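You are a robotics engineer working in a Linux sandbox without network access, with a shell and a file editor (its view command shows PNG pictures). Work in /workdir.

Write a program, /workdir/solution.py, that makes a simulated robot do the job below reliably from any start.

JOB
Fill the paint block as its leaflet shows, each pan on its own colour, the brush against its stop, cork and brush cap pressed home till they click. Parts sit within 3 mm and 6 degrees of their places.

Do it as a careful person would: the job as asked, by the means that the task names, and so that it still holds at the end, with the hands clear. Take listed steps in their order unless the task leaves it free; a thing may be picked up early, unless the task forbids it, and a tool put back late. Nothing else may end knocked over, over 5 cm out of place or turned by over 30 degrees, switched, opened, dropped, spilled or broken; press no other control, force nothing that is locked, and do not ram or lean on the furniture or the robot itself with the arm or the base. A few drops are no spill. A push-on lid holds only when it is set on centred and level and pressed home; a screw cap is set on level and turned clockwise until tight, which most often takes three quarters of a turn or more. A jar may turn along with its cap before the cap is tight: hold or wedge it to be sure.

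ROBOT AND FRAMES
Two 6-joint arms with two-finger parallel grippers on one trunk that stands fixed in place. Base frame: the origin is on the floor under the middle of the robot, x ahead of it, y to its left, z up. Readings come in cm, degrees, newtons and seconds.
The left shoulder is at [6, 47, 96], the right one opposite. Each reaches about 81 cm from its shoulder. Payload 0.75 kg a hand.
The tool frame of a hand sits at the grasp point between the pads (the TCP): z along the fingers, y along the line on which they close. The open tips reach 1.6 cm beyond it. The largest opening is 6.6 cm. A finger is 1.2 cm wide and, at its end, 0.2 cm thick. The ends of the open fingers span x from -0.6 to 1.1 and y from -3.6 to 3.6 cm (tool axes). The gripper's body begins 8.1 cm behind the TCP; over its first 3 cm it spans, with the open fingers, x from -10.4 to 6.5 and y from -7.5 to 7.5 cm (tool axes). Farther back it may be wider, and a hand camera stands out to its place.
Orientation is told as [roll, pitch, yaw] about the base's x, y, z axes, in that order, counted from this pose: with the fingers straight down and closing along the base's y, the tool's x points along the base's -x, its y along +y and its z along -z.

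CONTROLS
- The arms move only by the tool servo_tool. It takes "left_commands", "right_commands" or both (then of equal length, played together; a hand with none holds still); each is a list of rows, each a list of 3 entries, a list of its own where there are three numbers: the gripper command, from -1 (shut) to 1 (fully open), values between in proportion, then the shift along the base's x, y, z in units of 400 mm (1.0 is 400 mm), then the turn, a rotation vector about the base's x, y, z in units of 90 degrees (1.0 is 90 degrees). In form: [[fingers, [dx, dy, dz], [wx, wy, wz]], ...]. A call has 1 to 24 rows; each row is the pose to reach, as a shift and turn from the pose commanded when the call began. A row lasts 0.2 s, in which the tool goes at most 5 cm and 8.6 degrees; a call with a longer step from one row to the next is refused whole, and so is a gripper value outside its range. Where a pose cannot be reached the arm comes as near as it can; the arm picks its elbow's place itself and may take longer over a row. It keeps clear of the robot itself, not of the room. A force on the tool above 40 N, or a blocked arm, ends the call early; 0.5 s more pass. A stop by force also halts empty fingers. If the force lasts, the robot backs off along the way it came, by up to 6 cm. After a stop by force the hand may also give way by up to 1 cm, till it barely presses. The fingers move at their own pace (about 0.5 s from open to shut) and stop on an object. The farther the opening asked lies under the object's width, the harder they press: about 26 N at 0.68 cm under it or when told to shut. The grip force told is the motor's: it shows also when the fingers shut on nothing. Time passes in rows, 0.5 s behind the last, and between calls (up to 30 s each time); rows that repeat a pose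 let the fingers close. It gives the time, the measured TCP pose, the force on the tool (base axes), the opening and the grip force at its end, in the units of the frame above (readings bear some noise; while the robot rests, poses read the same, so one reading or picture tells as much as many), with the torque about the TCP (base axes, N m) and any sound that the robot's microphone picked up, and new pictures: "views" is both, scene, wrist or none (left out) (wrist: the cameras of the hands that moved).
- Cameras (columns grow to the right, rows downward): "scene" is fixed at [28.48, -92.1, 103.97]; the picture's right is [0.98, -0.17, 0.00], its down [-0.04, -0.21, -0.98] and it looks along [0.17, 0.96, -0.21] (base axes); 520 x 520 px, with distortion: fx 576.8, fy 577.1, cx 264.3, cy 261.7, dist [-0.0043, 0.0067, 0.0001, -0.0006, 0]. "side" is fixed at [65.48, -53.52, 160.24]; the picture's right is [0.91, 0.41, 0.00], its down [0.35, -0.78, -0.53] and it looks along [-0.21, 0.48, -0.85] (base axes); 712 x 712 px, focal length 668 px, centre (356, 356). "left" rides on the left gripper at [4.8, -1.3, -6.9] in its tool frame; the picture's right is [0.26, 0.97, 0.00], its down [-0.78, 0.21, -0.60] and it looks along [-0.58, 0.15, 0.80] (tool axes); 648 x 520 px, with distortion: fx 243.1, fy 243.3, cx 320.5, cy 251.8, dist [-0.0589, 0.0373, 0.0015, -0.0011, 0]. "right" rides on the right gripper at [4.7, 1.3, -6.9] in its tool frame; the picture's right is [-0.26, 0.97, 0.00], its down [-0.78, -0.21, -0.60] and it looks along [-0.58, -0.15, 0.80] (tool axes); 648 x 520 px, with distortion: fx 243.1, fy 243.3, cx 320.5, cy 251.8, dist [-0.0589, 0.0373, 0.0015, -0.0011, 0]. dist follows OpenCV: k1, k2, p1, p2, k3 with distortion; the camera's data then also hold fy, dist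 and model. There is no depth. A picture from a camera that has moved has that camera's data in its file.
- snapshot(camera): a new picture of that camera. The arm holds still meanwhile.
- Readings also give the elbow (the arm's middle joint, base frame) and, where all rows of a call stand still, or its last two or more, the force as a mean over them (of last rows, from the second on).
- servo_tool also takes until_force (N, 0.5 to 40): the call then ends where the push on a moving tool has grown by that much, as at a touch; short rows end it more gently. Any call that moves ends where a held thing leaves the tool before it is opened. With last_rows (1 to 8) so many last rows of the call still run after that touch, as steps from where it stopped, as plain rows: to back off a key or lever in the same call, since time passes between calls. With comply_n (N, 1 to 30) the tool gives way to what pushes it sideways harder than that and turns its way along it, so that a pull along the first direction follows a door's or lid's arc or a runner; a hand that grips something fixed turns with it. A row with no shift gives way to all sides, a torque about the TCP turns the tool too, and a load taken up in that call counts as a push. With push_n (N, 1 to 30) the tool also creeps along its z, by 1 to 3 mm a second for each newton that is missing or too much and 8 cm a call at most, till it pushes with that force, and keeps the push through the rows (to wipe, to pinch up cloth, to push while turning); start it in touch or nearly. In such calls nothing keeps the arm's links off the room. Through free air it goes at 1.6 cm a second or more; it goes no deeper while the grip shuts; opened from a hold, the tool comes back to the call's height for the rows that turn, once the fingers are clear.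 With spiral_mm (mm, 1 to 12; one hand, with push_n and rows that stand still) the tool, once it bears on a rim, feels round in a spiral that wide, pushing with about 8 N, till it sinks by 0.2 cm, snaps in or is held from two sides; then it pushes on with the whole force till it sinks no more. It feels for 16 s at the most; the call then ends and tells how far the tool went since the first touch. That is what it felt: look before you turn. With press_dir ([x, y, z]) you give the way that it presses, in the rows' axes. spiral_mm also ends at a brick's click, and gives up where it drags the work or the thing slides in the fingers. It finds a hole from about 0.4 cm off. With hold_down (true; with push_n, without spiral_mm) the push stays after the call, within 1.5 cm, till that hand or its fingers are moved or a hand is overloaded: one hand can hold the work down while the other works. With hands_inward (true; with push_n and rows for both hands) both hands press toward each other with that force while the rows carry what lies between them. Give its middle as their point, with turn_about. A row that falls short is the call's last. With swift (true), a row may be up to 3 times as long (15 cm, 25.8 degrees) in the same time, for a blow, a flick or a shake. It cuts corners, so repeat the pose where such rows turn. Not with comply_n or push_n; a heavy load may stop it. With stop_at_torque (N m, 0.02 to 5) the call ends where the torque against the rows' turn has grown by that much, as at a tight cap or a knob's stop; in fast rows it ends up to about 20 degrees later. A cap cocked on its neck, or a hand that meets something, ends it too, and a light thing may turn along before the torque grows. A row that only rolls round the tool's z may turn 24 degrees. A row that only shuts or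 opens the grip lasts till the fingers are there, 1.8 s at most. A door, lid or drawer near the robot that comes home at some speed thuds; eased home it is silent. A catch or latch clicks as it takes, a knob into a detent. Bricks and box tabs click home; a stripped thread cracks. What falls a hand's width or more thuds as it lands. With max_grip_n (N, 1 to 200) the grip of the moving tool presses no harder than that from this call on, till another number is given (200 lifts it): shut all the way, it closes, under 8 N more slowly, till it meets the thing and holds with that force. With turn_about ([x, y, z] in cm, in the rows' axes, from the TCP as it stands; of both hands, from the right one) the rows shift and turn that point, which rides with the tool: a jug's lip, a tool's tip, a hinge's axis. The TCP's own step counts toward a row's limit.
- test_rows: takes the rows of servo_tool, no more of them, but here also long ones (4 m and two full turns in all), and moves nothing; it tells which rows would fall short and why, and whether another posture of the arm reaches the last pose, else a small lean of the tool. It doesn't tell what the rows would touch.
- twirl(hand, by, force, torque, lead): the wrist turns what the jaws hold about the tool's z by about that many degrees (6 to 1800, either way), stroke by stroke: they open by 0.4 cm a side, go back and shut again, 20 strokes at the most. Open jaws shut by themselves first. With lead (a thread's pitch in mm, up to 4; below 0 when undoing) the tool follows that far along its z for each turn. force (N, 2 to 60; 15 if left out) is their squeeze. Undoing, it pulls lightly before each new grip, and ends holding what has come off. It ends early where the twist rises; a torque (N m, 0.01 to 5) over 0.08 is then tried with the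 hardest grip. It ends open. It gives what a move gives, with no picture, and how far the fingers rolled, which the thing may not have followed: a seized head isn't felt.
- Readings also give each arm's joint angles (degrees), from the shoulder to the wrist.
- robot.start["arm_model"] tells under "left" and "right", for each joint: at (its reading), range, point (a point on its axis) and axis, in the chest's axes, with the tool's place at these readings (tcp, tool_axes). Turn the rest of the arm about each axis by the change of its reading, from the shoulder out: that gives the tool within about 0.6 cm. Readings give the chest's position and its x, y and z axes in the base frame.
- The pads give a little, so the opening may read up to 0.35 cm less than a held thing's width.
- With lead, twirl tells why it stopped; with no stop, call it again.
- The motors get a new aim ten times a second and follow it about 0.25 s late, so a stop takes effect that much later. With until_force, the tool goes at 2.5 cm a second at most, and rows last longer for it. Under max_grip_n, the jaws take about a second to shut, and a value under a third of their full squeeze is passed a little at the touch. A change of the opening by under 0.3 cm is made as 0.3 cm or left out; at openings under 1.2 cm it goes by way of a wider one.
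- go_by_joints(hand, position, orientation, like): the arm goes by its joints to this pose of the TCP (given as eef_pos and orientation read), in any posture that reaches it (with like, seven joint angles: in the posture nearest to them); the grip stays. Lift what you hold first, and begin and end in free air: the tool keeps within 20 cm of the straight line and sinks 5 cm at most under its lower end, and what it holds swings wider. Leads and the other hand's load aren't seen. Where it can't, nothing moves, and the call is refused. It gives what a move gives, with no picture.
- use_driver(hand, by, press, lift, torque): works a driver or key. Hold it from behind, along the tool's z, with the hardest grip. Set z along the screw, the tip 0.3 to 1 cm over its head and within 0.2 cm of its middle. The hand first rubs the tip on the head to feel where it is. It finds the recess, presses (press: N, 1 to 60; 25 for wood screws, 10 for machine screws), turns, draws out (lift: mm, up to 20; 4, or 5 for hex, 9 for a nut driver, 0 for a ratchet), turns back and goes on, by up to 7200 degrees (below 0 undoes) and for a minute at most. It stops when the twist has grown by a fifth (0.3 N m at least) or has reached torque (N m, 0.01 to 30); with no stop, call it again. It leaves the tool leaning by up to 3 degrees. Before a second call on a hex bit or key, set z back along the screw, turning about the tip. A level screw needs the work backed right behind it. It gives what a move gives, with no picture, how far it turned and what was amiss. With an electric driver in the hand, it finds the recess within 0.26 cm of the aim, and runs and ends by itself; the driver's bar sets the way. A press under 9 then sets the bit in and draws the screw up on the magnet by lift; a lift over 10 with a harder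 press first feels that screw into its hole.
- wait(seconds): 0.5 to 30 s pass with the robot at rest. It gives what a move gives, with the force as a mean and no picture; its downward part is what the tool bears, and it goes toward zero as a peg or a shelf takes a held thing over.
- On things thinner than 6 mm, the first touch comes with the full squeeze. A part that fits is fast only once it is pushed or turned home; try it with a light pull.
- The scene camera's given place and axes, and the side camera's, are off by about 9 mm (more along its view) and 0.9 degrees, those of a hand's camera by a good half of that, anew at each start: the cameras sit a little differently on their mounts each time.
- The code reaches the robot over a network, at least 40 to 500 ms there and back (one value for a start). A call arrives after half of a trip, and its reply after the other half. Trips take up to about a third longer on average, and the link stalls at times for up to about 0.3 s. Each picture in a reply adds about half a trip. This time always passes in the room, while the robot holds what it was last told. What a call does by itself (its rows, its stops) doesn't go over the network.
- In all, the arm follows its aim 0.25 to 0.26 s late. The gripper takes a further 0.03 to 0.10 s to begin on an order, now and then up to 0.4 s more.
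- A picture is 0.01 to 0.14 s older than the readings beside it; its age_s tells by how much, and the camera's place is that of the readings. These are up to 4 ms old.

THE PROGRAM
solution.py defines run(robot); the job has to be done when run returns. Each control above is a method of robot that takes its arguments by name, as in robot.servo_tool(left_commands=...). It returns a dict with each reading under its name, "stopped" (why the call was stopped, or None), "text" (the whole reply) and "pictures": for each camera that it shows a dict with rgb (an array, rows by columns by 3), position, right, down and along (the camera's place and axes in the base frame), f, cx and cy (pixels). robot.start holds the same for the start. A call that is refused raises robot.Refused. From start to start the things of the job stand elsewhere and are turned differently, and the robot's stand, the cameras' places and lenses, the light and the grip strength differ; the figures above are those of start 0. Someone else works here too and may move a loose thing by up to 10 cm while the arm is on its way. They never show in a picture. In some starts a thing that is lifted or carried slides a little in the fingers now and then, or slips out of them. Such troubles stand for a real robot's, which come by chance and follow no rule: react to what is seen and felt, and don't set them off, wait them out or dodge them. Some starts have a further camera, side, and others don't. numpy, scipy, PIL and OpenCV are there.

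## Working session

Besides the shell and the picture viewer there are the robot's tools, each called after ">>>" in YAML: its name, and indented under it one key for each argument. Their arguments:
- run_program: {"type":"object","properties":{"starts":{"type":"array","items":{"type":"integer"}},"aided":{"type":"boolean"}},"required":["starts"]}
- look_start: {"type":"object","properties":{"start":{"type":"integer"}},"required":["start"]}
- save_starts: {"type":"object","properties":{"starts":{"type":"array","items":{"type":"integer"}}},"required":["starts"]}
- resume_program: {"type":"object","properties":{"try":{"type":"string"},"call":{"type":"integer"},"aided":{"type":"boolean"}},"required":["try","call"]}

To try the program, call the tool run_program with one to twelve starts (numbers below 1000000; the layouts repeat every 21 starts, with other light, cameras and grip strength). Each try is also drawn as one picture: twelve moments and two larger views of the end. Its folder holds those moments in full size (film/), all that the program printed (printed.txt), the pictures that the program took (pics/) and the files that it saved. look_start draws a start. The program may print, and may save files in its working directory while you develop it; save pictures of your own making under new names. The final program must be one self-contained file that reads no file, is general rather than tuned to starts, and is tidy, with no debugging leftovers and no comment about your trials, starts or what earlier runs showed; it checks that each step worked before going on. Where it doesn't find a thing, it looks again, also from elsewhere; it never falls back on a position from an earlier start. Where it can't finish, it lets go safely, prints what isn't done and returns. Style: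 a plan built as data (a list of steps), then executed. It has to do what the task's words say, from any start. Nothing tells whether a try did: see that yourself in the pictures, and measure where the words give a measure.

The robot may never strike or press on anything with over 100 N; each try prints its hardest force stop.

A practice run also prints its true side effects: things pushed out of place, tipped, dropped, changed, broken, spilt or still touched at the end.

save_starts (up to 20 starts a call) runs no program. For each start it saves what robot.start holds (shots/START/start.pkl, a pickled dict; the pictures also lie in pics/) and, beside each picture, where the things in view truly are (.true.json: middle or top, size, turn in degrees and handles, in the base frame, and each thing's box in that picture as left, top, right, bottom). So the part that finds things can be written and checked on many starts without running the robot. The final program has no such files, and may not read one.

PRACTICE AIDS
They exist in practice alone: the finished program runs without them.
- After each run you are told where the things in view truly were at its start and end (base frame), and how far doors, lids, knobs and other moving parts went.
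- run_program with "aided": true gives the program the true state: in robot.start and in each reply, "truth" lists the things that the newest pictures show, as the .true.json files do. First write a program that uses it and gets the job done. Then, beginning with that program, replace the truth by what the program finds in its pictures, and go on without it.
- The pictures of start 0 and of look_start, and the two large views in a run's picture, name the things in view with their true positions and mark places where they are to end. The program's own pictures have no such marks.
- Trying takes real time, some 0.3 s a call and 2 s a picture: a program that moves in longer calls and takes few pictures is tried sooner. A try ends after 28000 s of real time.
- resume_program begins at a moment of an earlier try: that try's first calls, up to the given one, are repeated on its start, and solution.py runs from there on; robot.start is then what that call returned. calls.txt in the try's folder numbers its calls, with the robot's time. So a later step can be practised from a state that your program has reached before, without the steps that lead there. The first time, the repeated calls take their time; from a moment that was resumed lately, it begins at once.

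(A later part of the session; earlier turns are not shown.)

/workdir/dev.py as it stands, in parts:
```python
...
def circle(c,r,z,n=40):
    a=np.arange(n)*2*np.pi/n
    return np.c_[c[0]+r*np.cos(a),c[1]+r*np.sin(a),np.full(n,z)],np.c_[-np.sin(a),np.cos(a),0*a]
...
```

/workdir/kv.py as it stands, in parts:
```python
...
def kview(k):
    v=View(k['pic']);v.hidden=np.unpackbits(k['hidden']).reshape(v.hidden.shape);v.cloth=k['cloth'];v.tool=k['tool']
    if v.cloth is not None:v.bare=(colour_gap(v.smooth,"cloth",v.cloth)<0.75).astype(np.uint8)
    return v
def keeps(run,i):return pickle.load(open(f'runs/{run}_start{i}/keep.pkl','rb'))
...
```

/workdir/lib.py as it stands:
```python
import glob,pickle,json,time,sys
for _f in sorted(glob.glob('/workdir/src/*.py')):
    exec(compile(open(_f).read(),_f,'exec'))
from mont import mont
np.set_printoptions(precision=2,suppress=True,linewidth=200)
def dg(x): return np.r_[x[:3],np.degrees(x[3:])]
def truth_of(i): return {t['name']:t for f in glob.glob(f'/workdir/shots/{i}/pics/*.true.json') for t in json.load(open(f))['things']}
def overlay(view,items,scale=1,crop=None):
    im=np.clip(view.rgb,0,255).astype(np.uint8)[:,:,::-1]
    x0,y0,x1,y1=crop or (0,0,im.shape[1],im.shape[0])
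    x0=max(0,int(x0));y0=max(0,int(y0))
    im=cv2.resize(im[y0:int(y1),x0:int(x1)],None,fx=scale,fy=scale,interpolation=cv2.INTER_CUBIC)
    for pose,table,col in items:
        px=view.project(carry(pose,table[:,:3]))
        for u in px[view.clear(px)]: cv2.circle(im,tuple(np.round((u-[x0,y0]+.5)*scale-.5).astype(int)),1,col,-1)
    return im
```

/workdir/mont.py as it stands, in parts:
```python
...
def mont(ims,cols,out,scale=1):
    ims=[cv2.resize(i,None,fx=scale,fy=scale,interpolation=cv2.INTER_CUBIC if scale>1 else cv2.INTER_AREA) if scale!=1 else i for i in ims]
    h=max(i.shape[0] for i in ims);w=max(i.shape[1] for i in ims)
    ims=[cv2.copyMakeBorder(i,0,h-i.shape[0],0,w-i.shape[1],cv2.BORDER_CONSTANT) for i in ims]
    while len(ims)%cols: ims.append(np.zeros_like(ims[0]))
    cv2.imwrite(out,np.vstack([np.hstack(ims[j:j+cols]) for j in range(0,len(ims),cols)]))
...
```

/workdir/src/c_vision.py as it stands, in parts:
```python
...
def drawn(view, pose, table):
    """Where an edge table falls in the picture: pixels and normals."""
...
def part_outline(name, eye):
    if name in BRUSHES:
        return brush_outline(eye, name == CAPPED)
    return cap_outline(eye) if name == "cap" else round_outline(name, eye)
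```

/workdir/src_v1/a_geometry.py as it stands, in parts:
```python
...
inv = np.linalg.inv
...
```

```bash
cd /workdir && awk '/== lead the cap/,0' runs/022_start53/dev.txt | cut -c1-260 | head -40; echo ------; awk '/== seat the pot/,0' runs/022_start58/dev.txt | cut -c1-260 | head -60
```

```text
[191] == lead the cap over the bristles t 46
[193]    block right 0.49/0.66 148 [ 2.57 -5.55  0.67 -2.67 -0.65  1.21]
[193]    sight cap 1.00 0.92 [ 51.78 -34.44  74.61] [ 0.15  0.08 -0.03 -0.77 -0.64 -1.43]
[193]    mouth False [97.77 84.51 45.27] [208.67 168.03  93.78] [ 51.78 -34.44  74.61] 128.5943768768796
[193] pick cap right at [ 51.78 -34.44  74.61] lean 0 swerve -67
[195]    block right 0.00/0.00 0 [-1.16  0.81  0.    0.   -0.    0.  ]
[195]    sight cap 0.99 0.93 [ 51.81 -34.39  74.64] [ 0.02  0.05  0.03  0.49  0.4  -0.08]
[198]    picked True 1.2 [-0.09  0.   -0.21 -0.45 -0.1  -0.2 ]
[199]    block right 0.14/0.17 76 [ 0.56 -0.02  0.05 -0.33  3.57 -0.9 ]
[199]    feel cap 0.40 [-0.58  0.07 -0.08  0.   -0.    0.05]
[199]    feel cap 0.78 [ 0.15  0.01 -1.39  0.   -0.01  0.02]
[201]    block right 0.38/0.50 222 [-0.53 -0.73 -0.11  1.54  0.89 -6.07]
[201]    block right 0.25/0.39 305 [ 0.25 -0.13  0.84 -4.17 -2.35 -3.87]
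[201]    block right 0.26/0.37 290 [ 0.07  1.64 -0.18  0.17  2.24 -1.89]
[201]    block right 0.69/0.83 289 [-1.6  -0.19 -0.   -0.3   0.07 -1.95]
[201]    block right 0.18/0.32 293 [ 1.25  0.38  1.03 -3.26  7.82 -0.52]
[202]    block right 0.44/0.57 189 [-0.56 -0.78 -0.21  2.96  0.71 -6.85]
[202]    block right 0.42/0.50 325 [-0.04  0.25  0.12 -0.81  0.92 -1.63]
[202]    block right 0.27/0.36 336 [-1.68 -1.53 -0.45 -0.35 -1.85 -2.3 ]
[202]    block right 0.66/0.83 323 [-0.07  0.3   0.   -0.26  0.21 -1.95]
[202]    block right 0.33/0.47 334 [-0.57  2.06 -0.25  0.83  0.43 -2.96]
[203]    block right 0.35/0.56 236 [-0.52 -0.72 -0.38  3.3   1.03 -6.22]
[203]    block right 0.41/0.48 322 [ 0.15 -0.25 -0.13  0.51  0.99 -1.6 ]
[203]    block right 0.19/0.29 291 [-2.18  1.67  0.01  3.54 -1.06  8.51]
[203]    block right 0.74/0.92 321 [-0.08 -0.23 -0.02 -0.34 -0.11 -2.12]
[203]    block right 0.33/0.39 246 [-2.33  0.85  0.67  0.94  1.31 -1.13]
[203]    FOUND BLOCK [44.41  3.27 -1.5 ]
[204]    block right 0.74/0.90 91 [-0.05  0.14 -0.07 -0.32 -0.14  0.14]
[204]    feel cap 0.78 [ 0.02 -0.   -0.06 -0.   -0.17 -1.95]
[205]    face_bristles brush 1.00 [ 0.06  0.17  0.02  0.   -0.07  0.33]
[205]    feel cap 0.89 [-0.    0.   -0.01 -0.   -0.21 -0.67]
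[206]    note ['stopped in row 4 (right hand): the held thing left the tool; the commanded pose is now the measured one'] stopped in row 4 (right hand): the held thing left the tool; the commanded pose is now the measured one
[206] TROUBLE the right arm stopped: stopped in row 4 (right hand): the held thing left the tool; the commanded pose is now the measured one ['act', 'thread', 'g', 'face_bristles', 'move', '_follow', 'follow']
[206] == make safe t 50
[207]    note ['heard: thud'] None
[207] == look over the table t 50
[207] block [ 44.37   3.42 -85.97] front 35.25 {'brush': [37.7, 3.2]} ['cap']
[207] == draw the block near t 50
[207] == seat the red pan t 50
[207] == seat the orange pan t 50
------
[174] == seat the pot t 45
[174] pick pot right at [ 37.59 -31.47  73.91] lean 9 swerve 0
[175]    block right 1.00/1.00 22 [ 0.09 -0.05 -0.18 -1.14 -0.31 -0.48]
[175]    sight pot 0.89 0.79 [ 37.6  -31.46  73.92] [ 0.02  0.02  0.01  0.03  0.15 -0.  ]
[178]    picked True 3.84 [-0.11  0.   -0.08 -0.08  0.12  0.1 ]
[179]    block right 0.28/0.30 92 [-0.16 -0.56 -0.02  0.11 -0.42  1.09]
[179]    feel pot 0.07 [-0.09  0.01 -0.04 -0.73 -4.53 -0.02]
[179]    feel pot 0.12 [ 0.18 -0.02  0.86  0.16 -8.04  0.03]
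[179] TROUBLE the pot sits badly in the fingers ['act', 'seat', 'insert', 'bring']
[179] == make safe t 45
[181]    block right 0.16/0.20 44 [-0.32 -0.72 -0.36 -0.69  2.81 -0.8 ]
[181]    feel pot 0.10 [ 0.66 -0.    0.29 -0.13 -6.26  0.02]
[181]    feel pot 0.13 [ 0.26 -0.01  0.44  0.21 -8.06  0.03]
[184]    block right 0.19/0.28 97 [-0.91 -0.62 -0.33  1.71 -2.23 -0.32]
[184]    sight pot 0.09 0.00 [ 50.05 -18.37  74.07] [-1.24  0.56 -0.64 -0.66  0.86 -0.  ]
[184]    LOST pot
[184]    recognise; still lost ['pot']
[184]    put down
[184] == look over the table t 46
[184] block [ 46.41  -4.3  -92.97] front 36.5 {'cork': [52.0, -43.4], 'brush': [44.8, -23.0], 'cap': [60.2, -37.2]} ['pot']
[184] == draw the block near t 46
[184] == seat the red pan t 46
[184] == seat the orange pan t 46
[184] == seat the yellow pan t 46
[184] == seat the blue pan t 46
[184] == seat the purple pan t 46
[184] == seat the pink pan t 46
[184] == seat the black pan t 46
[184] == seat the brown pan t 46
[184] == seat the green pan t 46
[184] == seat the dish t 46
[184] == seat the pot t 46
[186]    recognise; still lost ['pot']
[190]    recognise; still lost ['pot']
[195]    seated? pot 0.55 0.38 [ 0.09 -0.27  0.24 -1.95 -8.47  0.  ]
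[195]    seated? pot 0.42 0.28 [-0.19 -0.41  0.15 -1.98 -2.28  0.  ]
[195]    recognise; still lost ['pot']
[199]    recognise; still lost ['pot']
[204]    seated? pot 0.37 0.30 [ 0.03  0.01 -0.26 -4.21  1.37 -0.  ]
[204]    seated? pot 0.46 0.33 [-0.05  0.19 -0.25  0.46 -0.21  0.  ]
[204]    recognise; still lost ['pot']
[204] TROUBLE not in sight: pot ['act', 'seat', 'insert', 'fetch', 'find_lost']
[204] == make safe t 49
[205] == look over the table t 49
[205] block [ 46.41  -4.3  -92.97] front 36.5 {'cork': [52.0, -43.4], 'brush': [44.8, -23.0], 'cap': [60.2, -37.2]} ['pot']
[205] == draw the block near t 49
[205] == seat the red pan t 49
[205] == seat the orange pan t 49
[205] == seat the yellow pan t 49
[205] == seat the blue pan t 49
[205] == seat the purple pan t 49
[205] == seat the pink pan t 49
[205] == seat the black pan t 49
[205] == seat the brown pan t 49
[205] == seat the green pan t 49
[205] == seat the dish t 49
[205] == seat the pot t 49
[207]    recognise; still lost ['pot']
[211]    recognise; still lost ['pot']
[216]    seated? pot 0.45 0.25 [-0.14  0.26 -0.17  4.99 -0.8  -0.  ]
```

View /workdir/runs/022_start58/film.png

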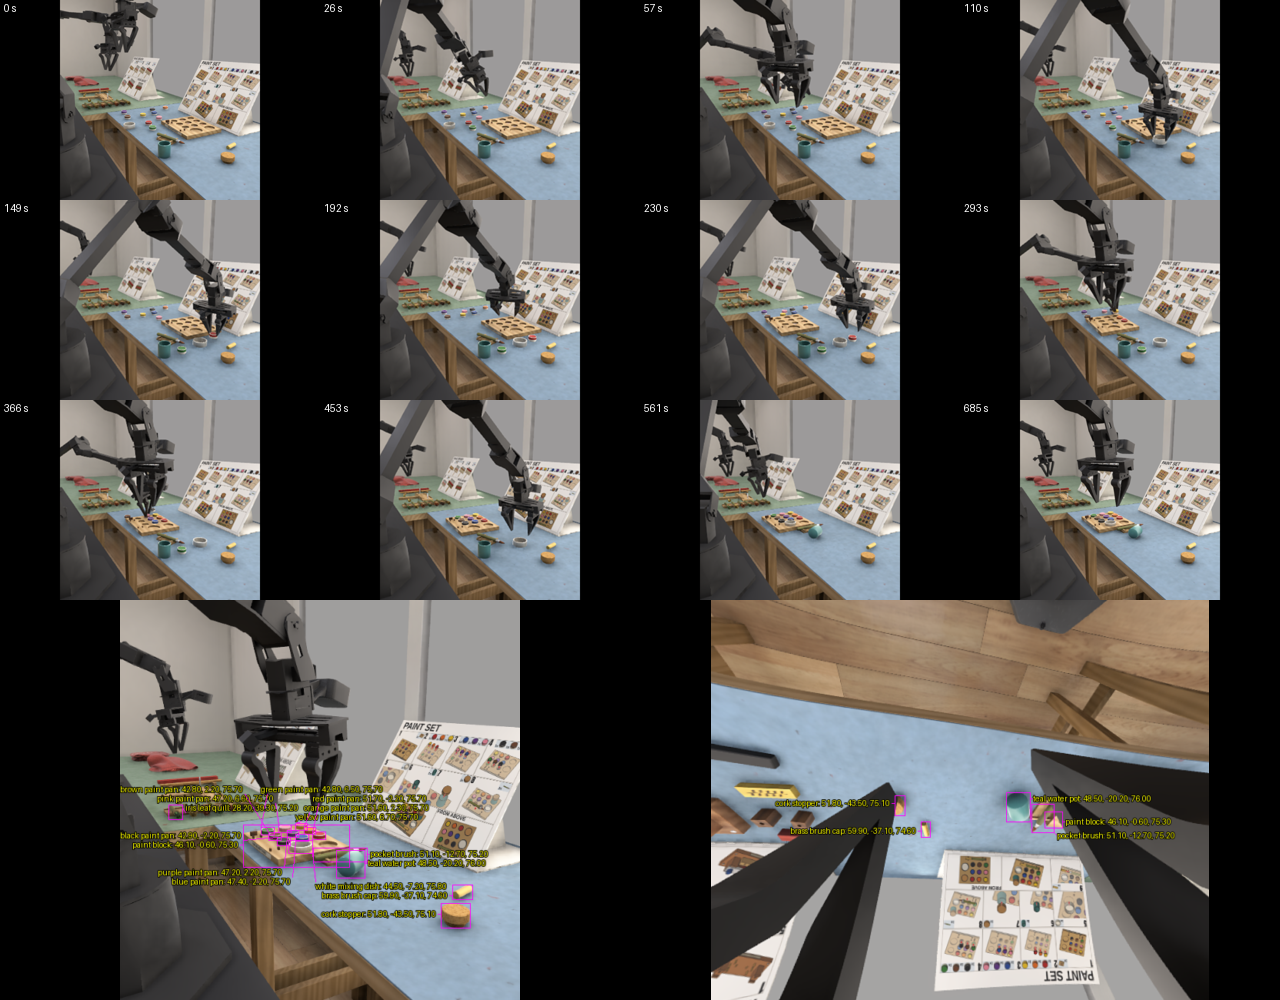

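```bash
cd /workdir && cat kv.py mont.py | head -60; python - <<'EOF'
from kv import *
K=keeps('022',58)
print([(k['tag'],k['n'],k.get('name')) for k in K if 170<k['n']<186])
K=keeps('022',53)
print([(k['tag'],k['n'],k.get('name')) for k in K if 190<k['n']<212])
EOF
ls runs/022_start58/ runs/022_start58/pics | head -30; grep -n "" runs/022_start58/calls.txt | sed -n 172,186p | cut -c1-200
```

```text
from lib import *
def kview(k):
    v=View(k['pic']);v.hidden=np.unpackbits(k['hidden']).reshape(v.hidden.shape);v.cloth=k['cloth'];v.tool=k['tool']
    if v.cloth is not None:v.bare=(colour_gap(v.smooth,"cloth",v.cloth)<0.75).astype(np.uint8)
    return v
def keeps(run,i):return pickle.load(open(f'runs/{run}_start{i}/keep.pkl','rb'))
def crop(v,P,r,size=300,items=()):
    c=v.pixels(P[:3,3]);im=overlay(v,items,size/(2*r),(c[0]-r,c[1]-r,c[0]+r,c[1]+r));return im
import sys,cv2,numpy as np
def mont(ims,cols,out,scale=1):
    ims=[cv2.resize(i,None,fx=scale,fy=scale,interpolation=cv2.INTER_CUBIC if scale>1 else cv2.INTER_AREA) if scale!=1 else i for i in ims]
    h=max(i.shape[0] for i in ims);w=max(i.shape[1] for i in ims)
    ims=[cv2.copyMakeBorder(i,0,h-i.shape[0],0,w-i.shape[1],cv2.BORDER_CONSTANT) for i in ims]
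    while len(ims)%cols: ims.append(np.zeros_like(ims[0]))
    cv2.imwrite(out,np.vstack([np.hstack(ims[j:j+cols]) for j in range(0,len(ims),cols)]))
if __name__=='__main__':
    out=sys.argv[1];cols=int(sys.argv[2]);sc=float(sys.argv[3])
    ims=[]
    for f in sys.argv[4:]:
        im=cv2.imread(f);cv2.putText(im,f.split('/')[-1][:-4],(5,20),0,.6,(0,0,255),2);ims.append(im)
    mont(ims,cols,out,sc)
[('seated', 174, 'dish'), ('feel', 179, 'pot'), ('feel', 179, 'pot'), ('feel', 181, 'pot'), ('feel', 181, 'pot'), ('sight', 184, 'pot'), ('search', 184, None)]
[('seated', 191, 'brush'), ('mouth', 193, None), ('feel', 199, 'cap'), ('feel', 199, 'cap'), ('feel', 204, 'cap'), ('face_bristles', 205, 'brush'), ('feel', 205, 'cap'), ('seated', 209, 'brush'), ('seated', 211, 'cap'), ('seated', 211, 'cap'), ('seated', 211, 'cap'), ('seated', 211, 'cap'), ('seated', 211, 'cap'), ('seated', 211, 'cap'), ('seated', 211, 'cap'), ('search', 211, None), ('search', 211, None)]
runs/022_start58/:
calls.txt
dev.txt
film
film.png
keep.pkl
moves.pkl
pics
printed.txt
solution.py
state.pkl

runs/022_start58/pics:
000_left.json
000_left.png
000_right.json
000_right.png
000_scene.json
000_scene.png
000_side.json
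000_side.png
002_left.json
002_left.png
004_left.json
004_left.png
005_left.json
005_left.png
007_left.json
007_left.png
010_right.json
172:172 469.4 s servo_tool
173:173 471.9 s servo_tool
174:174 473.6 s servo_tool
175:175 477.0 s servo_tool
176:176 478.9 s servo_tool
177:177 482.0 s servo_tool
178:178 483.6 s servo_tool
179:179 489.2 s servo_tool
180:180 490.9 s servo_tool
181:181 494.3 s servo_tool
182:182 497.2 s servo_tool
183:183 499.5 s servo_tool
184:184 501.4 s servo_tool
185:185 504.3 s servo_tool
186:186 506.9 s servo_tool
```

```bash
cd /workdir && ls runs/022_start58/pics | grep -E "^1(7[4-9]|8[0-6]).*png"; ls runs/022_start53/pics | grep -E "^(19[3-9]|20[0-9]).*png"; python mont.py a.png 2 1 $(ls runs/022_start58/pics/1{75,79,81,84}_right.png); python mont.py b.png 2 1 $(ls runs/022_start53/pics/{195,199,204,205}_right.png)
```

```text
174_left.png
175_left.png
179_left.png
185_left.png
194_right.png
200_right.png
201_right.png
205_right.pngls: cannot access 'runs/022_start58/pics/175_right.png': No such file or directory
ls: cannot access 'runs/022_start58/pics/179_right.png': No such file or directory
ls: cannot access 'runs/022_start58/pics/181_right.png': No such file or directory
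ls: cannot access 'runs/022_start58/pics/184_right.png': No such file or directory
Traceback (most recent call last):
  File "/workdir/mont.py", line 13, in <module>
    mont(ims,cols,out,sc)
    ~~~~^^^^^^^^^^^^^^^^^
  File "/workdir/mont.py", line 4, in mont
    h=max(i.shape[0] for i in ims);w=max(i.shape[1] for i in ims)
ValueError: max() iterable argument is empty
ls: cannot access 'runs/022_start53/pics/195_right.png': No such file or directory
ls: cannot access 'runs/022_start53/pics/199_right.png': No such file or directory
ls: cannot access 'runs/022_start53/pics/204_right.png': No such file or directory
```

View /workdir/a.png

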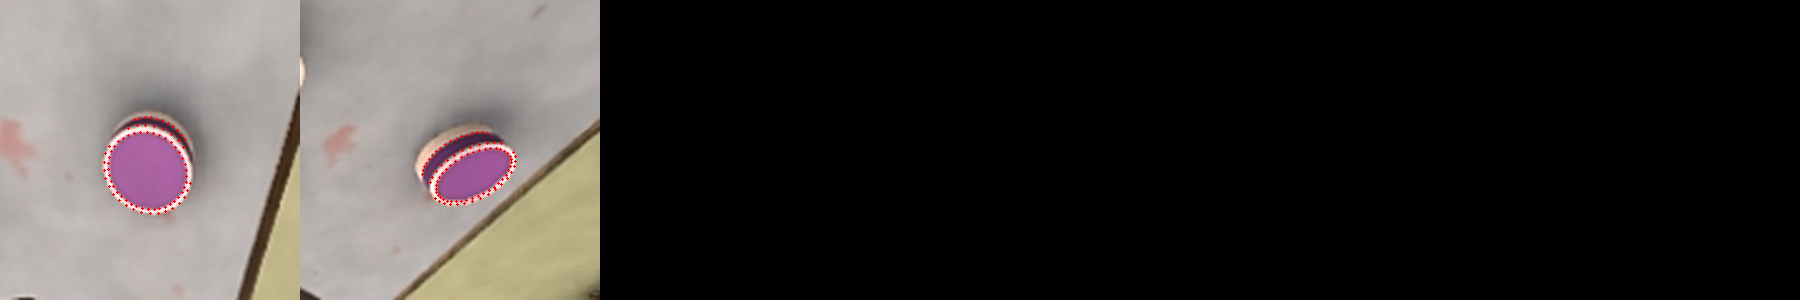

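View /workdir/b.png

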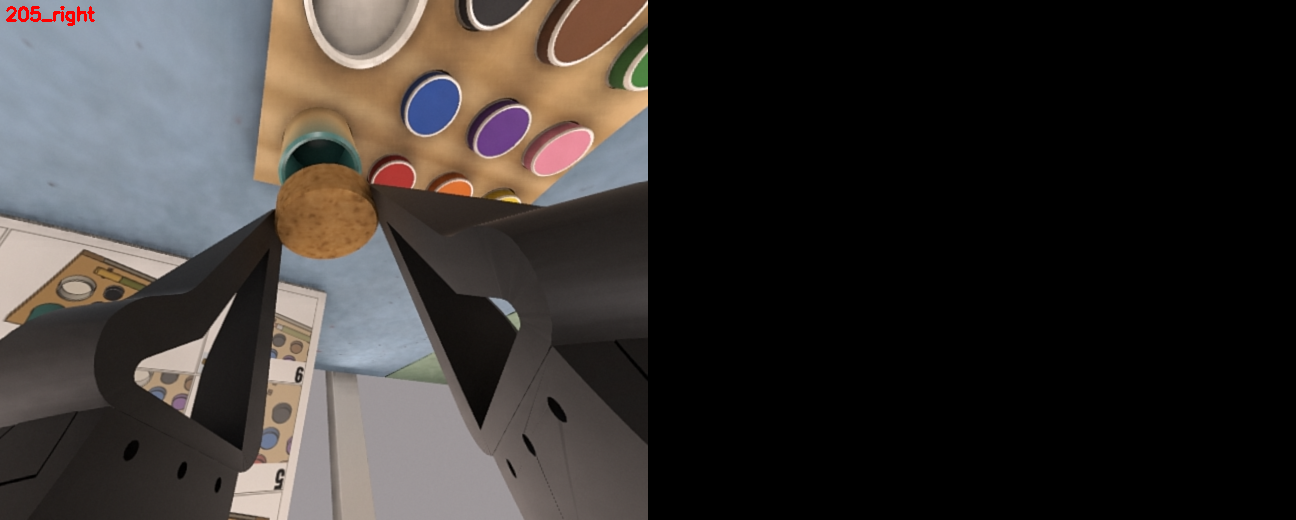

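```bash
cd /workdir && cat > kshow.py <<'EOF'
# kshow.py RUN START n0 n1 out [tags]
from kv import *
from mont import mont
import sys
run,i,n0,n1,out=sys.argv[1],int(sys.argv[2]),int(sys.argv[3]),int(sys.argv[4]),sys.argv[5]
ims=[];last=None
for k in keeps(run,i):
    if n0<=k['n']<=n1 and (len(sys.argv)<7 or k['tag'] in sys.argv[6:]):
        key=k['pic']['rgb'][::40,::40].tobytes()
        if key==last:continue
        last=key
        im=k['pic']['rgb'][...,::-1].copy()
        if 'fit' in k:
            v=kview(k);P=inv(v.pose)@k['fit']
            for p in drawn(v,P,part_outline(k['name'],inv(P)[:3,3]))[0]:
                if abs(p).max()<2000:cv2.circle(im,tuple(int(x) for x in p),1,(0,0,255),-1)
        cv2.putText(im,f"{k['n']} {k['tag']} {k.get('name','')}",(5,20),0,.6,(0,0,255),2);ims.append(im)
mont(ims[:6],2 if len(ims)<5 else 3,out)
EOF
python kshow.py 022 58 175 184 a.png; python kshow.py 022 53 192 206 b.png
```

```text
(no output)
```

View /workdir/a.png

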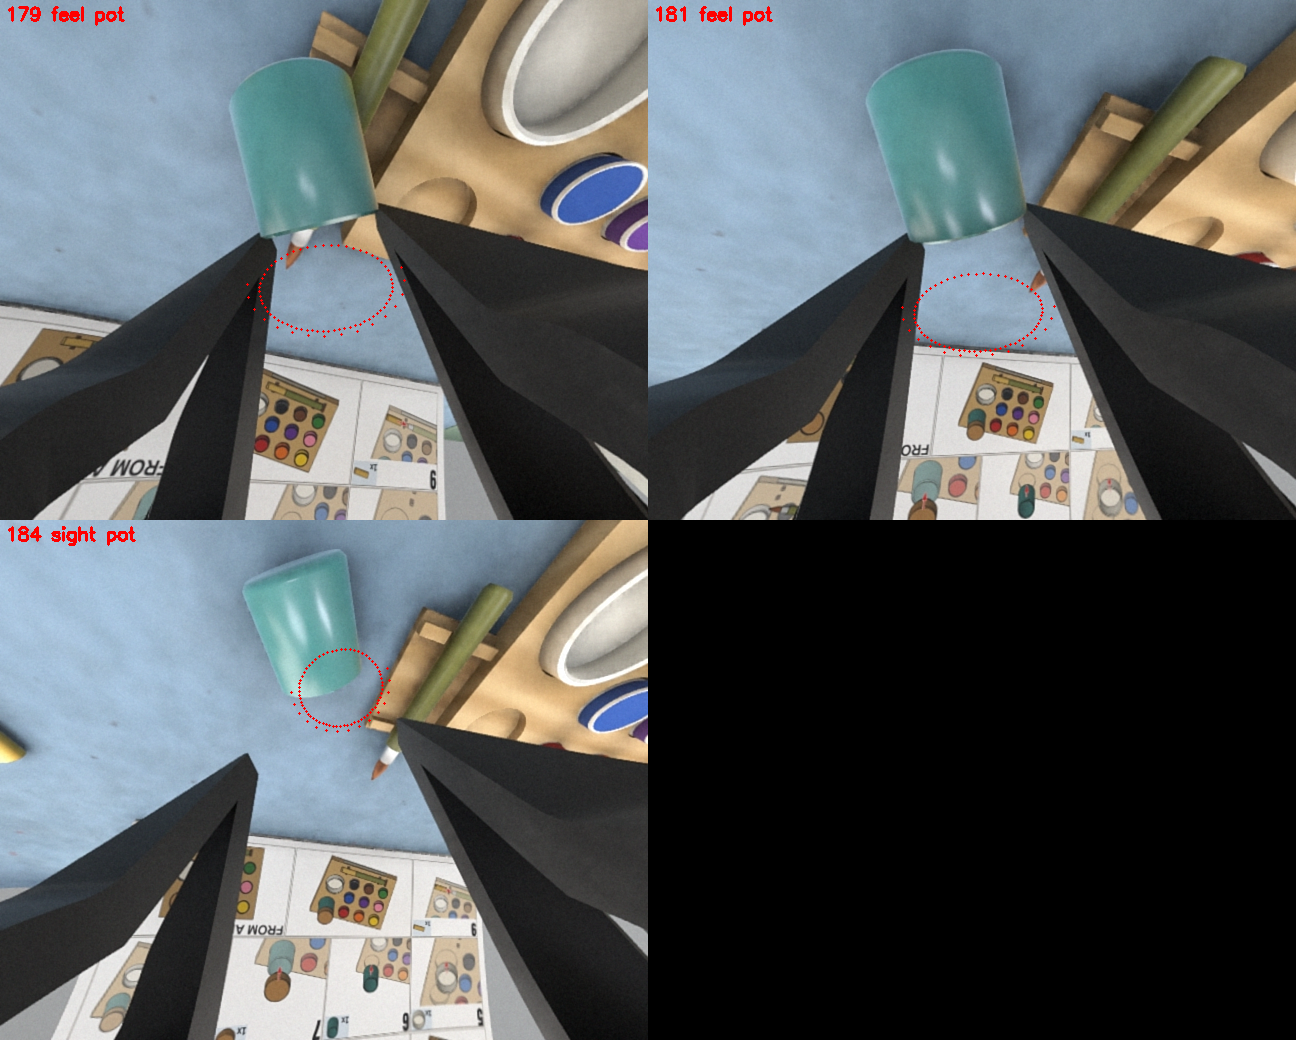

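View /workdir/b.png

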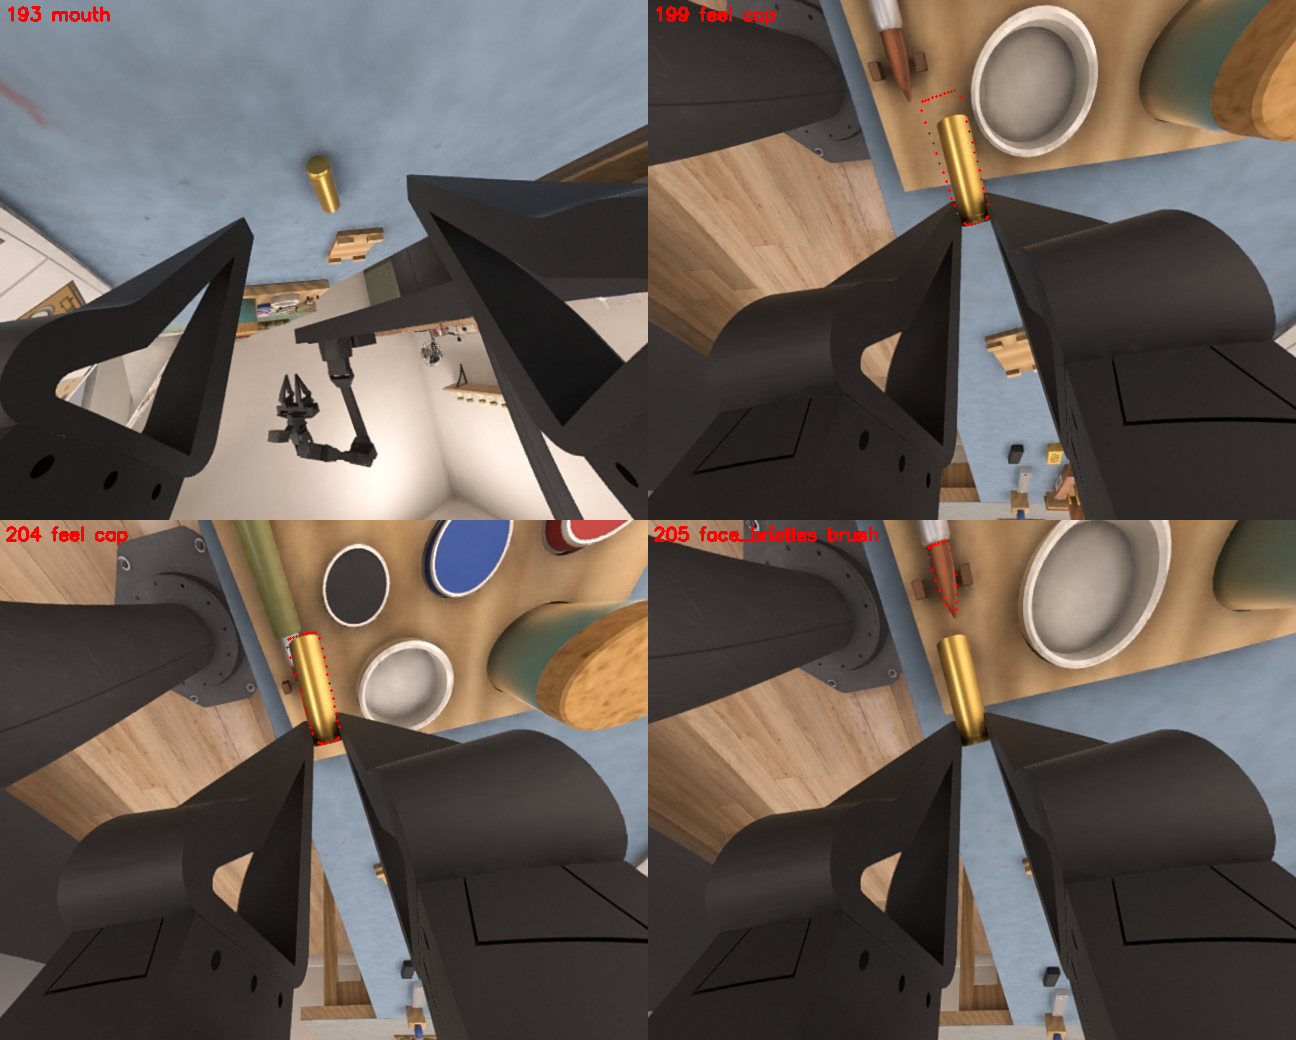

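```bash
cd /workdir && python - <<'EOF'
import re,glob,numpy as np
for f in sorted(glob.glob('runs/0[12]*/dev.txt')):
    if f<'runs/017':continue
    L=open(f).read().split('\n');n=0
    for i,l in enumerate(L):
        m=re.match(r'\[(\d+)\]\s+feel (\w+) ([\d.]+) \[(.*)\]',l)
        if 'picked True' in l:n+=1
        if m:
            v=np.array(m.group(4).split(),float)
            if float(m.group(3))<.55 or abs(v[:3]).max()>.33 or abs(v[3:]).max()>4:print(f[5:-8],l)
        if 'left the tool' in l and 'TROUBLE' in l or 'slipped' in l or 'thud' in l:print(f[5:-8],l[:200])
EOF
```

```text
017_start24 [100]    feel pink 1.00 [ 0.13 -0.01 -0.42 -0.19 -1.8  -0.  ]
017_start24 [244]    note ['heard: thud, thud'] None
017_start26 [176]    feel cork 0.74 [ 0.44 -0.03 -0.12  1.14  0.25 -0.01]
017_start28 [225]    feel cap 0.94 [-0.1   0.   -0.28  0.   -4.54  0.12]
017_start30 [207] TROUBLE the right arm stopped: stopped in row 12 (right hand): the held thing left the tool; the commanded pose is now the measured one ['act', 'cap_brush', 'bring', 'travel', '_follow', 'follow
017_start30 [218]    feel cap 0.94 [-0.08  0.   -0.09 -0.   -5.31  0.25]
017_start30 [230]    feel cap 0.92 [ 0.01 -0.01 -0.16 -0.   -4.77 -0.05]
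017_start30 [240]    feel cap 0.90 [ 0.02  0.   -0.17  0.   -7.26 -0.51]
017_start30 [262]    feel cap 0.77 [-0.08 -0.   -0.13 -0.   -4.02  0.28]
017_start32 [172]    feel pot 0.67 [-0.14  0.07 -0.62  0.69 -1.77  0.01]
018_start1 [67]    feel cap 0.79 [-0.07 -0.   -0.14  0.   -5.94 -0.77]
018_start1 [96]    feel cap 0.94 [ 0.03 -0.01 -0.21 -0.   -4.02  1.  ]
018_start1 [123]    feel cap 0.83 [-0.01 -0.02 -0.13 -0.   -4.22  1.13]
018_start2 [73]    feel cap 0.80 [ -0.08   0.01  -0.25  -0.   -10.85   0.54]
018_start2 [106]    feel cap 0.89 [ 0.03 -0.04 -0.15  0.   -5.03 -0.05]
018_start2 [163]    feel cap 0.94 [-0.03 -0.   -0.18  0.   -5.45 -0.27]
018_start24 [76]    feel cap 0.94 [-0.02  0.01 -0.16 -0.   -7.55  0.16]
018_start24 [103]    feel cap 0.90 [ 0.05  0.02 -0.16 -0.   -7.36  0.3 ]
018_start24 [131]    feel cap 0.89 [ 0.04  0.01 -0.22 -0.   -6.79  0.46]
018_start24 [159]    feel cap 0.86 [ 0.11  0.02 -0.18 -0.   -7.99  0.28]
018_start26 [87]    feel cap 0.49 [-0.16  0.04  0.35  0.   11.23  0.03]
018_start26 [87]    feel cap 0.57 [-0.18  0.05  0.47 -0.   14.06 -0.86]
018_start26 [90]    feel cap 0.89 [-0.13 -0.   -0.28  0.   -9.77 -0.13]
018_start26 [100]    feel cap 0.88 [ 0.02 -0.03 -0.15 -0.   -4.07  1.75]
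018_start26 [131]    feel cap 0.83 [ 0.06 -0.01 -0.14 -0.   -4.12  0.34]
018_start26 [135]    feel cap 0.85 [-0.05 -0.03  0.02 -0.   -4.65  0.2 ]
018_start26 [167]    feel cap 0.81 [-0.   -0.03 -0.09 -0.   -5.11  0.33]
018_start3 [49] TROUBLE the right arm stopped: stopped in row 12 (right hand): the held thing left the tool; the commanded pose is now the measured one ['act', 'seat', 'insert', 'bring', 'travel', '_follow', 'fo
018_start3 [83]    feel cap 0.89 [-0.13 -0.02 -0.16 -0.   -4.06  1.42]
018_start3 [137]    feel cap 0.78 [ 0.04 -0.   -0.12 -0.   -4.28  0.31]
018_start5 [86]    feel cap 0.90 [ 0.11 -0.02 -0.04 -0.   -4.92  0.7 ]
018_start5 [149]    feel cap 0.87 [ 0.01 -0.02 -0.12  0.   -4.95 -0.02]
018_start5 [195]    feel cap 0.83 [-0.02  0.   -0.12 -0.   -6.25  0.1 ]
018_start6 [103]    feel cap 0.80 [-0.06 -0.   -0.14 -0.   -5.69  0.14]
018_start6 [160]    feel cap 0.81 [ 0.05 -0.01 -0.16 -0.   -5.63  0.68]
019_start1 [66]    feel cap 0.83 [ 0.01 -0.02 -0.11 -0.   -4.77  0.77]
019_start1 [75]    feel cap 0.75 [-0.17 -0.01 -0.18 -0.   -8.88  0.61]
019_start2 [77]    feel cap 0.83 [-0.17 -0.04 -0.09 -0.   -4.05  1.14]
019_start24 [96]    feel cap 0.82 [ 0.01  0.02 -0.11 -0.   -4.59 -0.02]
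019_start24 [105]    feel cap 0.88 [-0.07  0.03 -0.06  0.   -4.13 -0.29]
019_start26 [86]    feel cap 0.92 [-0.04 -0.02 -0.16 -0.   -5.57  1.11]
019_start26 [95]    feel cap 0.83 [-0.12  0.03 -0.17  0.   -6.7  -0.76]
019_start3 [83]    feel cap 0.84 [-0.16  0.01 -0.06 -0.   -6.37  0.25]
019_start4 [75]    feel cap 0.83 [-0.02  0.01 -0.18  0.   -5.2  -0.5 ]
019_start4 [84]    feel cap 0.91 [-0.12  0.06 -0.2   0.   -5.14 -0.31]
019_start5 [99]    feel cap 0.70 [-0.08  0.01 -0.11  0.   -5.81 -0.31]
019_start5 [147]    feel cap 0.71 [-0.08  0.01 -0.15 -0.   -7.56  0.14]
019_start5 [182] TROUBLE the right arm stopped: stopped in row 6 (right hand): the held thing left the tool; the commanded pose is now the measured one ['act', 'cap_brush', 'bring', 'travel', '_follow', 'follow'
019_start5 [193]    feel cap 0.89 [-0.03 -0.01 -0.16 -0.   -4.43  0.71]
019_start6 [83]    feel cap 0.96 [ 0.02  0.01 -0.17  0.   -6.84 -0.1 ]
020_start47 [218]    feel cap 0.82 [ 0.08  0.05 -0.04 -0.    5.68 -0.64]
020_start48 [25] TROUBLE the right arm stopped: stopped in row 6 (right hand): the held thing left the tool; the commanded pose is now the measured one ['act', 'draw_block_near', 'set_aside', 'g', 'put_down', 'tr
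020_start48 [209]    feel brush 0.53 [-0.05  0.02 -0.05 -0.    1.1  -0.26]
021_start44 [54]    feel brush 0.54 [ 0.03  0.07 -0.01 -0.    0.59 -0.17]
021_start5 [25]    feel pot 0.06 [ 0.48  0.03  0.17 -0.67 -1.58 -0.02]
021_start5 [25]    feel pot 0.29 [-1.24  0.   -1.13  0.39  5.39 -0.02]
022_start50 [52]    feel pink 0.54 [-0.19 -0.01  0.12  0.13  0.82 -0.  ]
022_start51 [145] TROUBLE the right arm stopped: stopped in row 14 (right hand): the held thing left the tool; the commanded pose is now the measured one ['act', 'seat', 'insert', 'bring', 'travel', '_follow', 'f
022_start51 [159]    feel dish 0.57 [ 0.27  0.04 -0.22  6.23 -6.84  0.34]
022_start51 [159]    feel dish 0.38 [ 0.85  0.01 -0.6   0.8   0.62 -0.  ]
022_start51 [161]    feel dish 0.70 [ 0.19  0.16 -0.06  8.55 -6.88  0.46]
022_start51 [208]    feel brush 0.72 [-0.12 -0.06 -0.34 -0.   -0.35  1.19]
022_start53 [199]    feel cap 0.40 [-0.58  0.07 -0.08  0.   -0.    0.05]
022_start53 [199]    feel cap 0.78 [ 0.15  0.01 -1.39  0.   -0.01  0.02]
022_start53 [206] TROUBLE the right arm stopped: stopped in row 4 (right hand): the held thing left the tool; the commanded pose is now the measured one ['act', 'thread', 'g', 'face_bristles', 'move', '_follow', 
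022_start53 [207]    note ['heard: thud'] None
022_start55 [190]    feel cork 0.74 [-0.42  0.03 -0.04  0.    1.47 -0.  ]
022_start58 [179]    feel pot 0.07 [-0.09  0.01 -0.04 -0.73 -4.53 -0.02]
022_start58 [179]    feel pot 0.12 [ 0.18 -0.02  0.86  0.16 -8.04  0.03]
022_start58 [181]    feel pot 0.10 [ 0.66 -0.    0.29 -0.13 -6.26  0.02]
022_start58 [181]    feel pot 0.13 [ 0.26 -0.01  0.44  0.21 -8.06  0.03]
```

```bash
cd /workdir && awk '/== seat the dish/,/== seat the pot/' runs/022_start51/dev.txt | grep -v "== seat the .* pan" | cut -c1-220 | head -70; python kshow.py 022 51 145 163 a.png; python kshow.py 021 5 24 28 b.png; grep -n "^\[2[3-9]\]" runs/021_start5/dev.txt | cut -c1-200
```

```text
[139] == seat the dish t 41
[139] pick dish right at [ 51.9  -22.96  73.99] lean 9 swerve 0
[141]    block right 1.00/1.00 28 [-0.17 -0.01  0.11  0.13  1.48  1.35]
[141]    sight dish 0.99 0.97 [ 51.86 -22.91  74.  ] [-0.04  0.05  0.01  0.11  0.03  0.  ]
[144]    picked True 4.62 [-0.03  0.    0.05  0.11 -0.    0.07]
[145]    note ['stopped in row 14 (right hand): the held thing left the tool; the commanded pose is now the measured one'] stopped in row 14 (right hand): the held thing left the tool; the commanded pose is now the measu
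[145] TROUBLE the right arm stopped: stopped in row 14 (right hand): the held thing left the tool; the commanded pose is now the measured one ['act', 'seat', 'insert', 'bring', 'travel', '_follow', 'follow']
[145] == make safe t 41
[146] == look over the table t 41
[146] block [ 46.56  -4.52 -84.7 ] front 36.25 {'pot': [46.8, -37.3], 'cork': [57.7, -28.0], 'brush': [42.8, -25.3], 'cap': [64.2, -26.2]} ['dish']
[146] == draw the block near t 41
[146] == seat the dish t 41
[148]    seated? dish 0.88 0.87 [  0.46  -0.63  -1.45  -7.   -12.48   1.57]
[148]    seated? dish 0.95 0.95 [  0.12  -0.17   0.29  -9.63 -10.2   -0.  ]
[148]    seated? dish 0.95 0.95 [  0.49  -0.02  -0.6  -10.75  -9.24  -0.  ]
[148]    seated? dish 0.94 0.94 [  0.45  -0.65  -1.38  -8.25 -11.87   1.62]
[148]    seated? dish 0.97 0.97 [ 0.09 -0.28  0.3  -9.98 -9.63  0.  ]
[148]    seated? dish 0.96 0.95 [  0.45  -0.13  -0.52 -11.61  -8.36   0.  ]
[148]    recognise; still lost []
[148] pick dish right at [ 45.94 -11.67  75.38] lean 9 swerve 0
[149]    block right 0.89/0.98 204 [-0.01  0.05  0.03 -0.02  0.08  0.11]
[149]    seated? dish 1.00 1.00 [-0.02  0.03  0.05 -0.4  -0.66  0.05]
[152] TROUBLE the dish is not between the fingers ['act', 'seat', 'insert', 'fetch', '_pick', 'pick', 'clasp']
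[152] == make safe t 43
[153] == look over the table t 43
[153] block [ 46.55  -4.45 -84.59] front 36.25 {'pot': [46.8, -37.3], 'cork': [57.7, -28.0], 'brush': [42.8, -25.3], 'cap': [64.2, -26.2], 'dish': [46.1, -11.8]} []
[153] == draw the block near t 43
[153] == seat the dish t 43
[153] pick dish right at [ 45.92 -11.63  75.42] lean 9 swerve 0
[154]    block right 0.84/0.94 198 [-0.47  0.49 -0.    0.04  0.05 -2.16]
[154]    seated? dish 0.31 0.19 [-0.73  0.86  0.36  0.5  -7.2   1.42]
[154]    LOST dish
[154]    seated? dish 0.31 0.19 [-0.73  0.86  0.36  0.5  -7.2   1.42]
[154]    seated? dish 1.00 0.98 [ 0.    0.16  0.22 11.98  1.49 -0.  ]
[154]    seated? dish 1.00 0.98 [ 0.23  0.64 -0.85 11.91  1.91 -0.  ]
[154]    recognise; still lost []
[154]    picked False 6.4 
[154] pick dish right at [ 44.77 -10.23  75.3 ] lean 9 swerve 0
[155]    block right 0.84/0.96 228 [-0.02  0.02 -0.01  0.06 -0.01 -0.02]
[155]    seated? dish 0.99 0.98 [-0.04  0.    0.02  0.09  0.38  0.08]
[158]    picked True 4.71 [0.18 0.   0.05 0.08 0.36 0.12]
[159]    block right 0.91/0.98 158 [ 0.03  0.02  0.03  0.2   0.19 -0.01]
[159]    feel dish 0.57 [ 0.27  0.04 -0.22  6.23 -6.84  0.34]
[159]    feel dish 0.38 [ 0.85  0.01 -0.6   0.8   0.62 -0.  ]
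[159] TROUBLE the dish sits badly in the fingers ['act', 'seat', 'insert', 'bring']
[159] == make safe t 44
[161]    block right 0.84/0.84 38 [-0.1  -0.13  0.04 -0.38  0.79  0.61]
[161]    feel dish 0.70 [ 0.19  0.16 -0.06  8.55 -6.88  0.46]
[164]    block right 0.97/0.97 34 [-0.03 -0.03 -0.   -0.11  0.72  0.33]
[164]    sight dish 1.00 1.00 [ 51.3  -18.76  73.96] [-0.08  0.05  0.01 -0.5  -0.03 -0.  ]
[164]    put down
[164] == look over the table t 44
[164] block [ 46.09  -3.92 -86.78] front 36.25 {'pot': [46.8, -37.3], 'cork': [57.7, -28.0], 'brush': [42.8, -25.3], 'cap': [64.2, -26.2], 'dish': [51.3, -18.8]} []
[164] == draw the block near t 44
[164] == seat the dish t 44
[164] pick dish right at [ 51.29 -18.75  73.96] lean 9 swerve 0
[165]    block right 1.00/1.00 63 [ 0.04 -0.03 -0.02  0.25  0.01 -0.18]
[165]    sight dish 0.99 0.98 [ 51.3  -18.81  73.98] [-0.   -0.05  0.02  0.02  0.1   0.  ]
[168]    picked True 4.62 [ 0.04  0.    0.03  0.11  0.09 -0.07]
[169]    block right 0.87/0.97 155 [-0.04  0.05  0.04  0.23  0.14  0.22]
[169]    feel dish 0.87 [ 0.05 -0.02 -0.02 -0.42 -0.33 -0.  ]
[170]    guide swerve 0 [-0.52  0.02  1.03] F[-3 -3  0]
[172]    guide swerve 0 [-0.05  0.05  0.19] F[-4 -3  1] | [-0.    0.03 -0.05] F[ 5  4 -2]
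[174]    block right 0.83/0.98 206 [ 0.02 -0.   -0.01  0.09 -0.08  0.  ]
[174]    seated? dish 0.98 0.97 [-0.   -0.04  0.01 -0.4  -0.11 -0.  ]
[174]    inspect dish [ 0.04 -0.01  0.01  0.09 -0.41  0.  ]
[174] == seat the pot t 45
40:[24]    picked True 3.89 [-0.02  0.   -0.12 -0.07 -0.14 -0.16]
41:[25]    block right 0.97/0.98 271 [ 0.04  0.01  0.01  0.11 -0.15 -0.  ]
42:[25]    feel pot 0.06 [ 0.48  0.03  0.17 -0.67 -1.58 -0.02]
43:[25]    feel pot 0.29 [-1.24  0.   -1.13  0.39  5.39 -0.02]
44:[27]    note ["right hand out of reach, approached as far as the arm can: row 1 (row 1: the arm can't take that pose from this posture; short by 0.0 cm and 3.0 degrees)"] None
45:[28]    block right 0.91/0.98 347 [ 0.02 -0.03  0.01  0.06 -0.14  0.01]
46:[28]    sight pot 0.90 0.80 [ 41.87 -17.18  73.91] [-0.19 -0.22 -1.82 -1.47  2.03  0.  ]
47:[28]    put down
48:[28] route [[59.2, -2.8, -89.4], [59.2, -2.8, -89.4], [45.2, -2.0, -89.4]] ['brown', 'red']
49:[28] pick brown left at [42.83  8.07 73.86] lean 9 swerve 0
```

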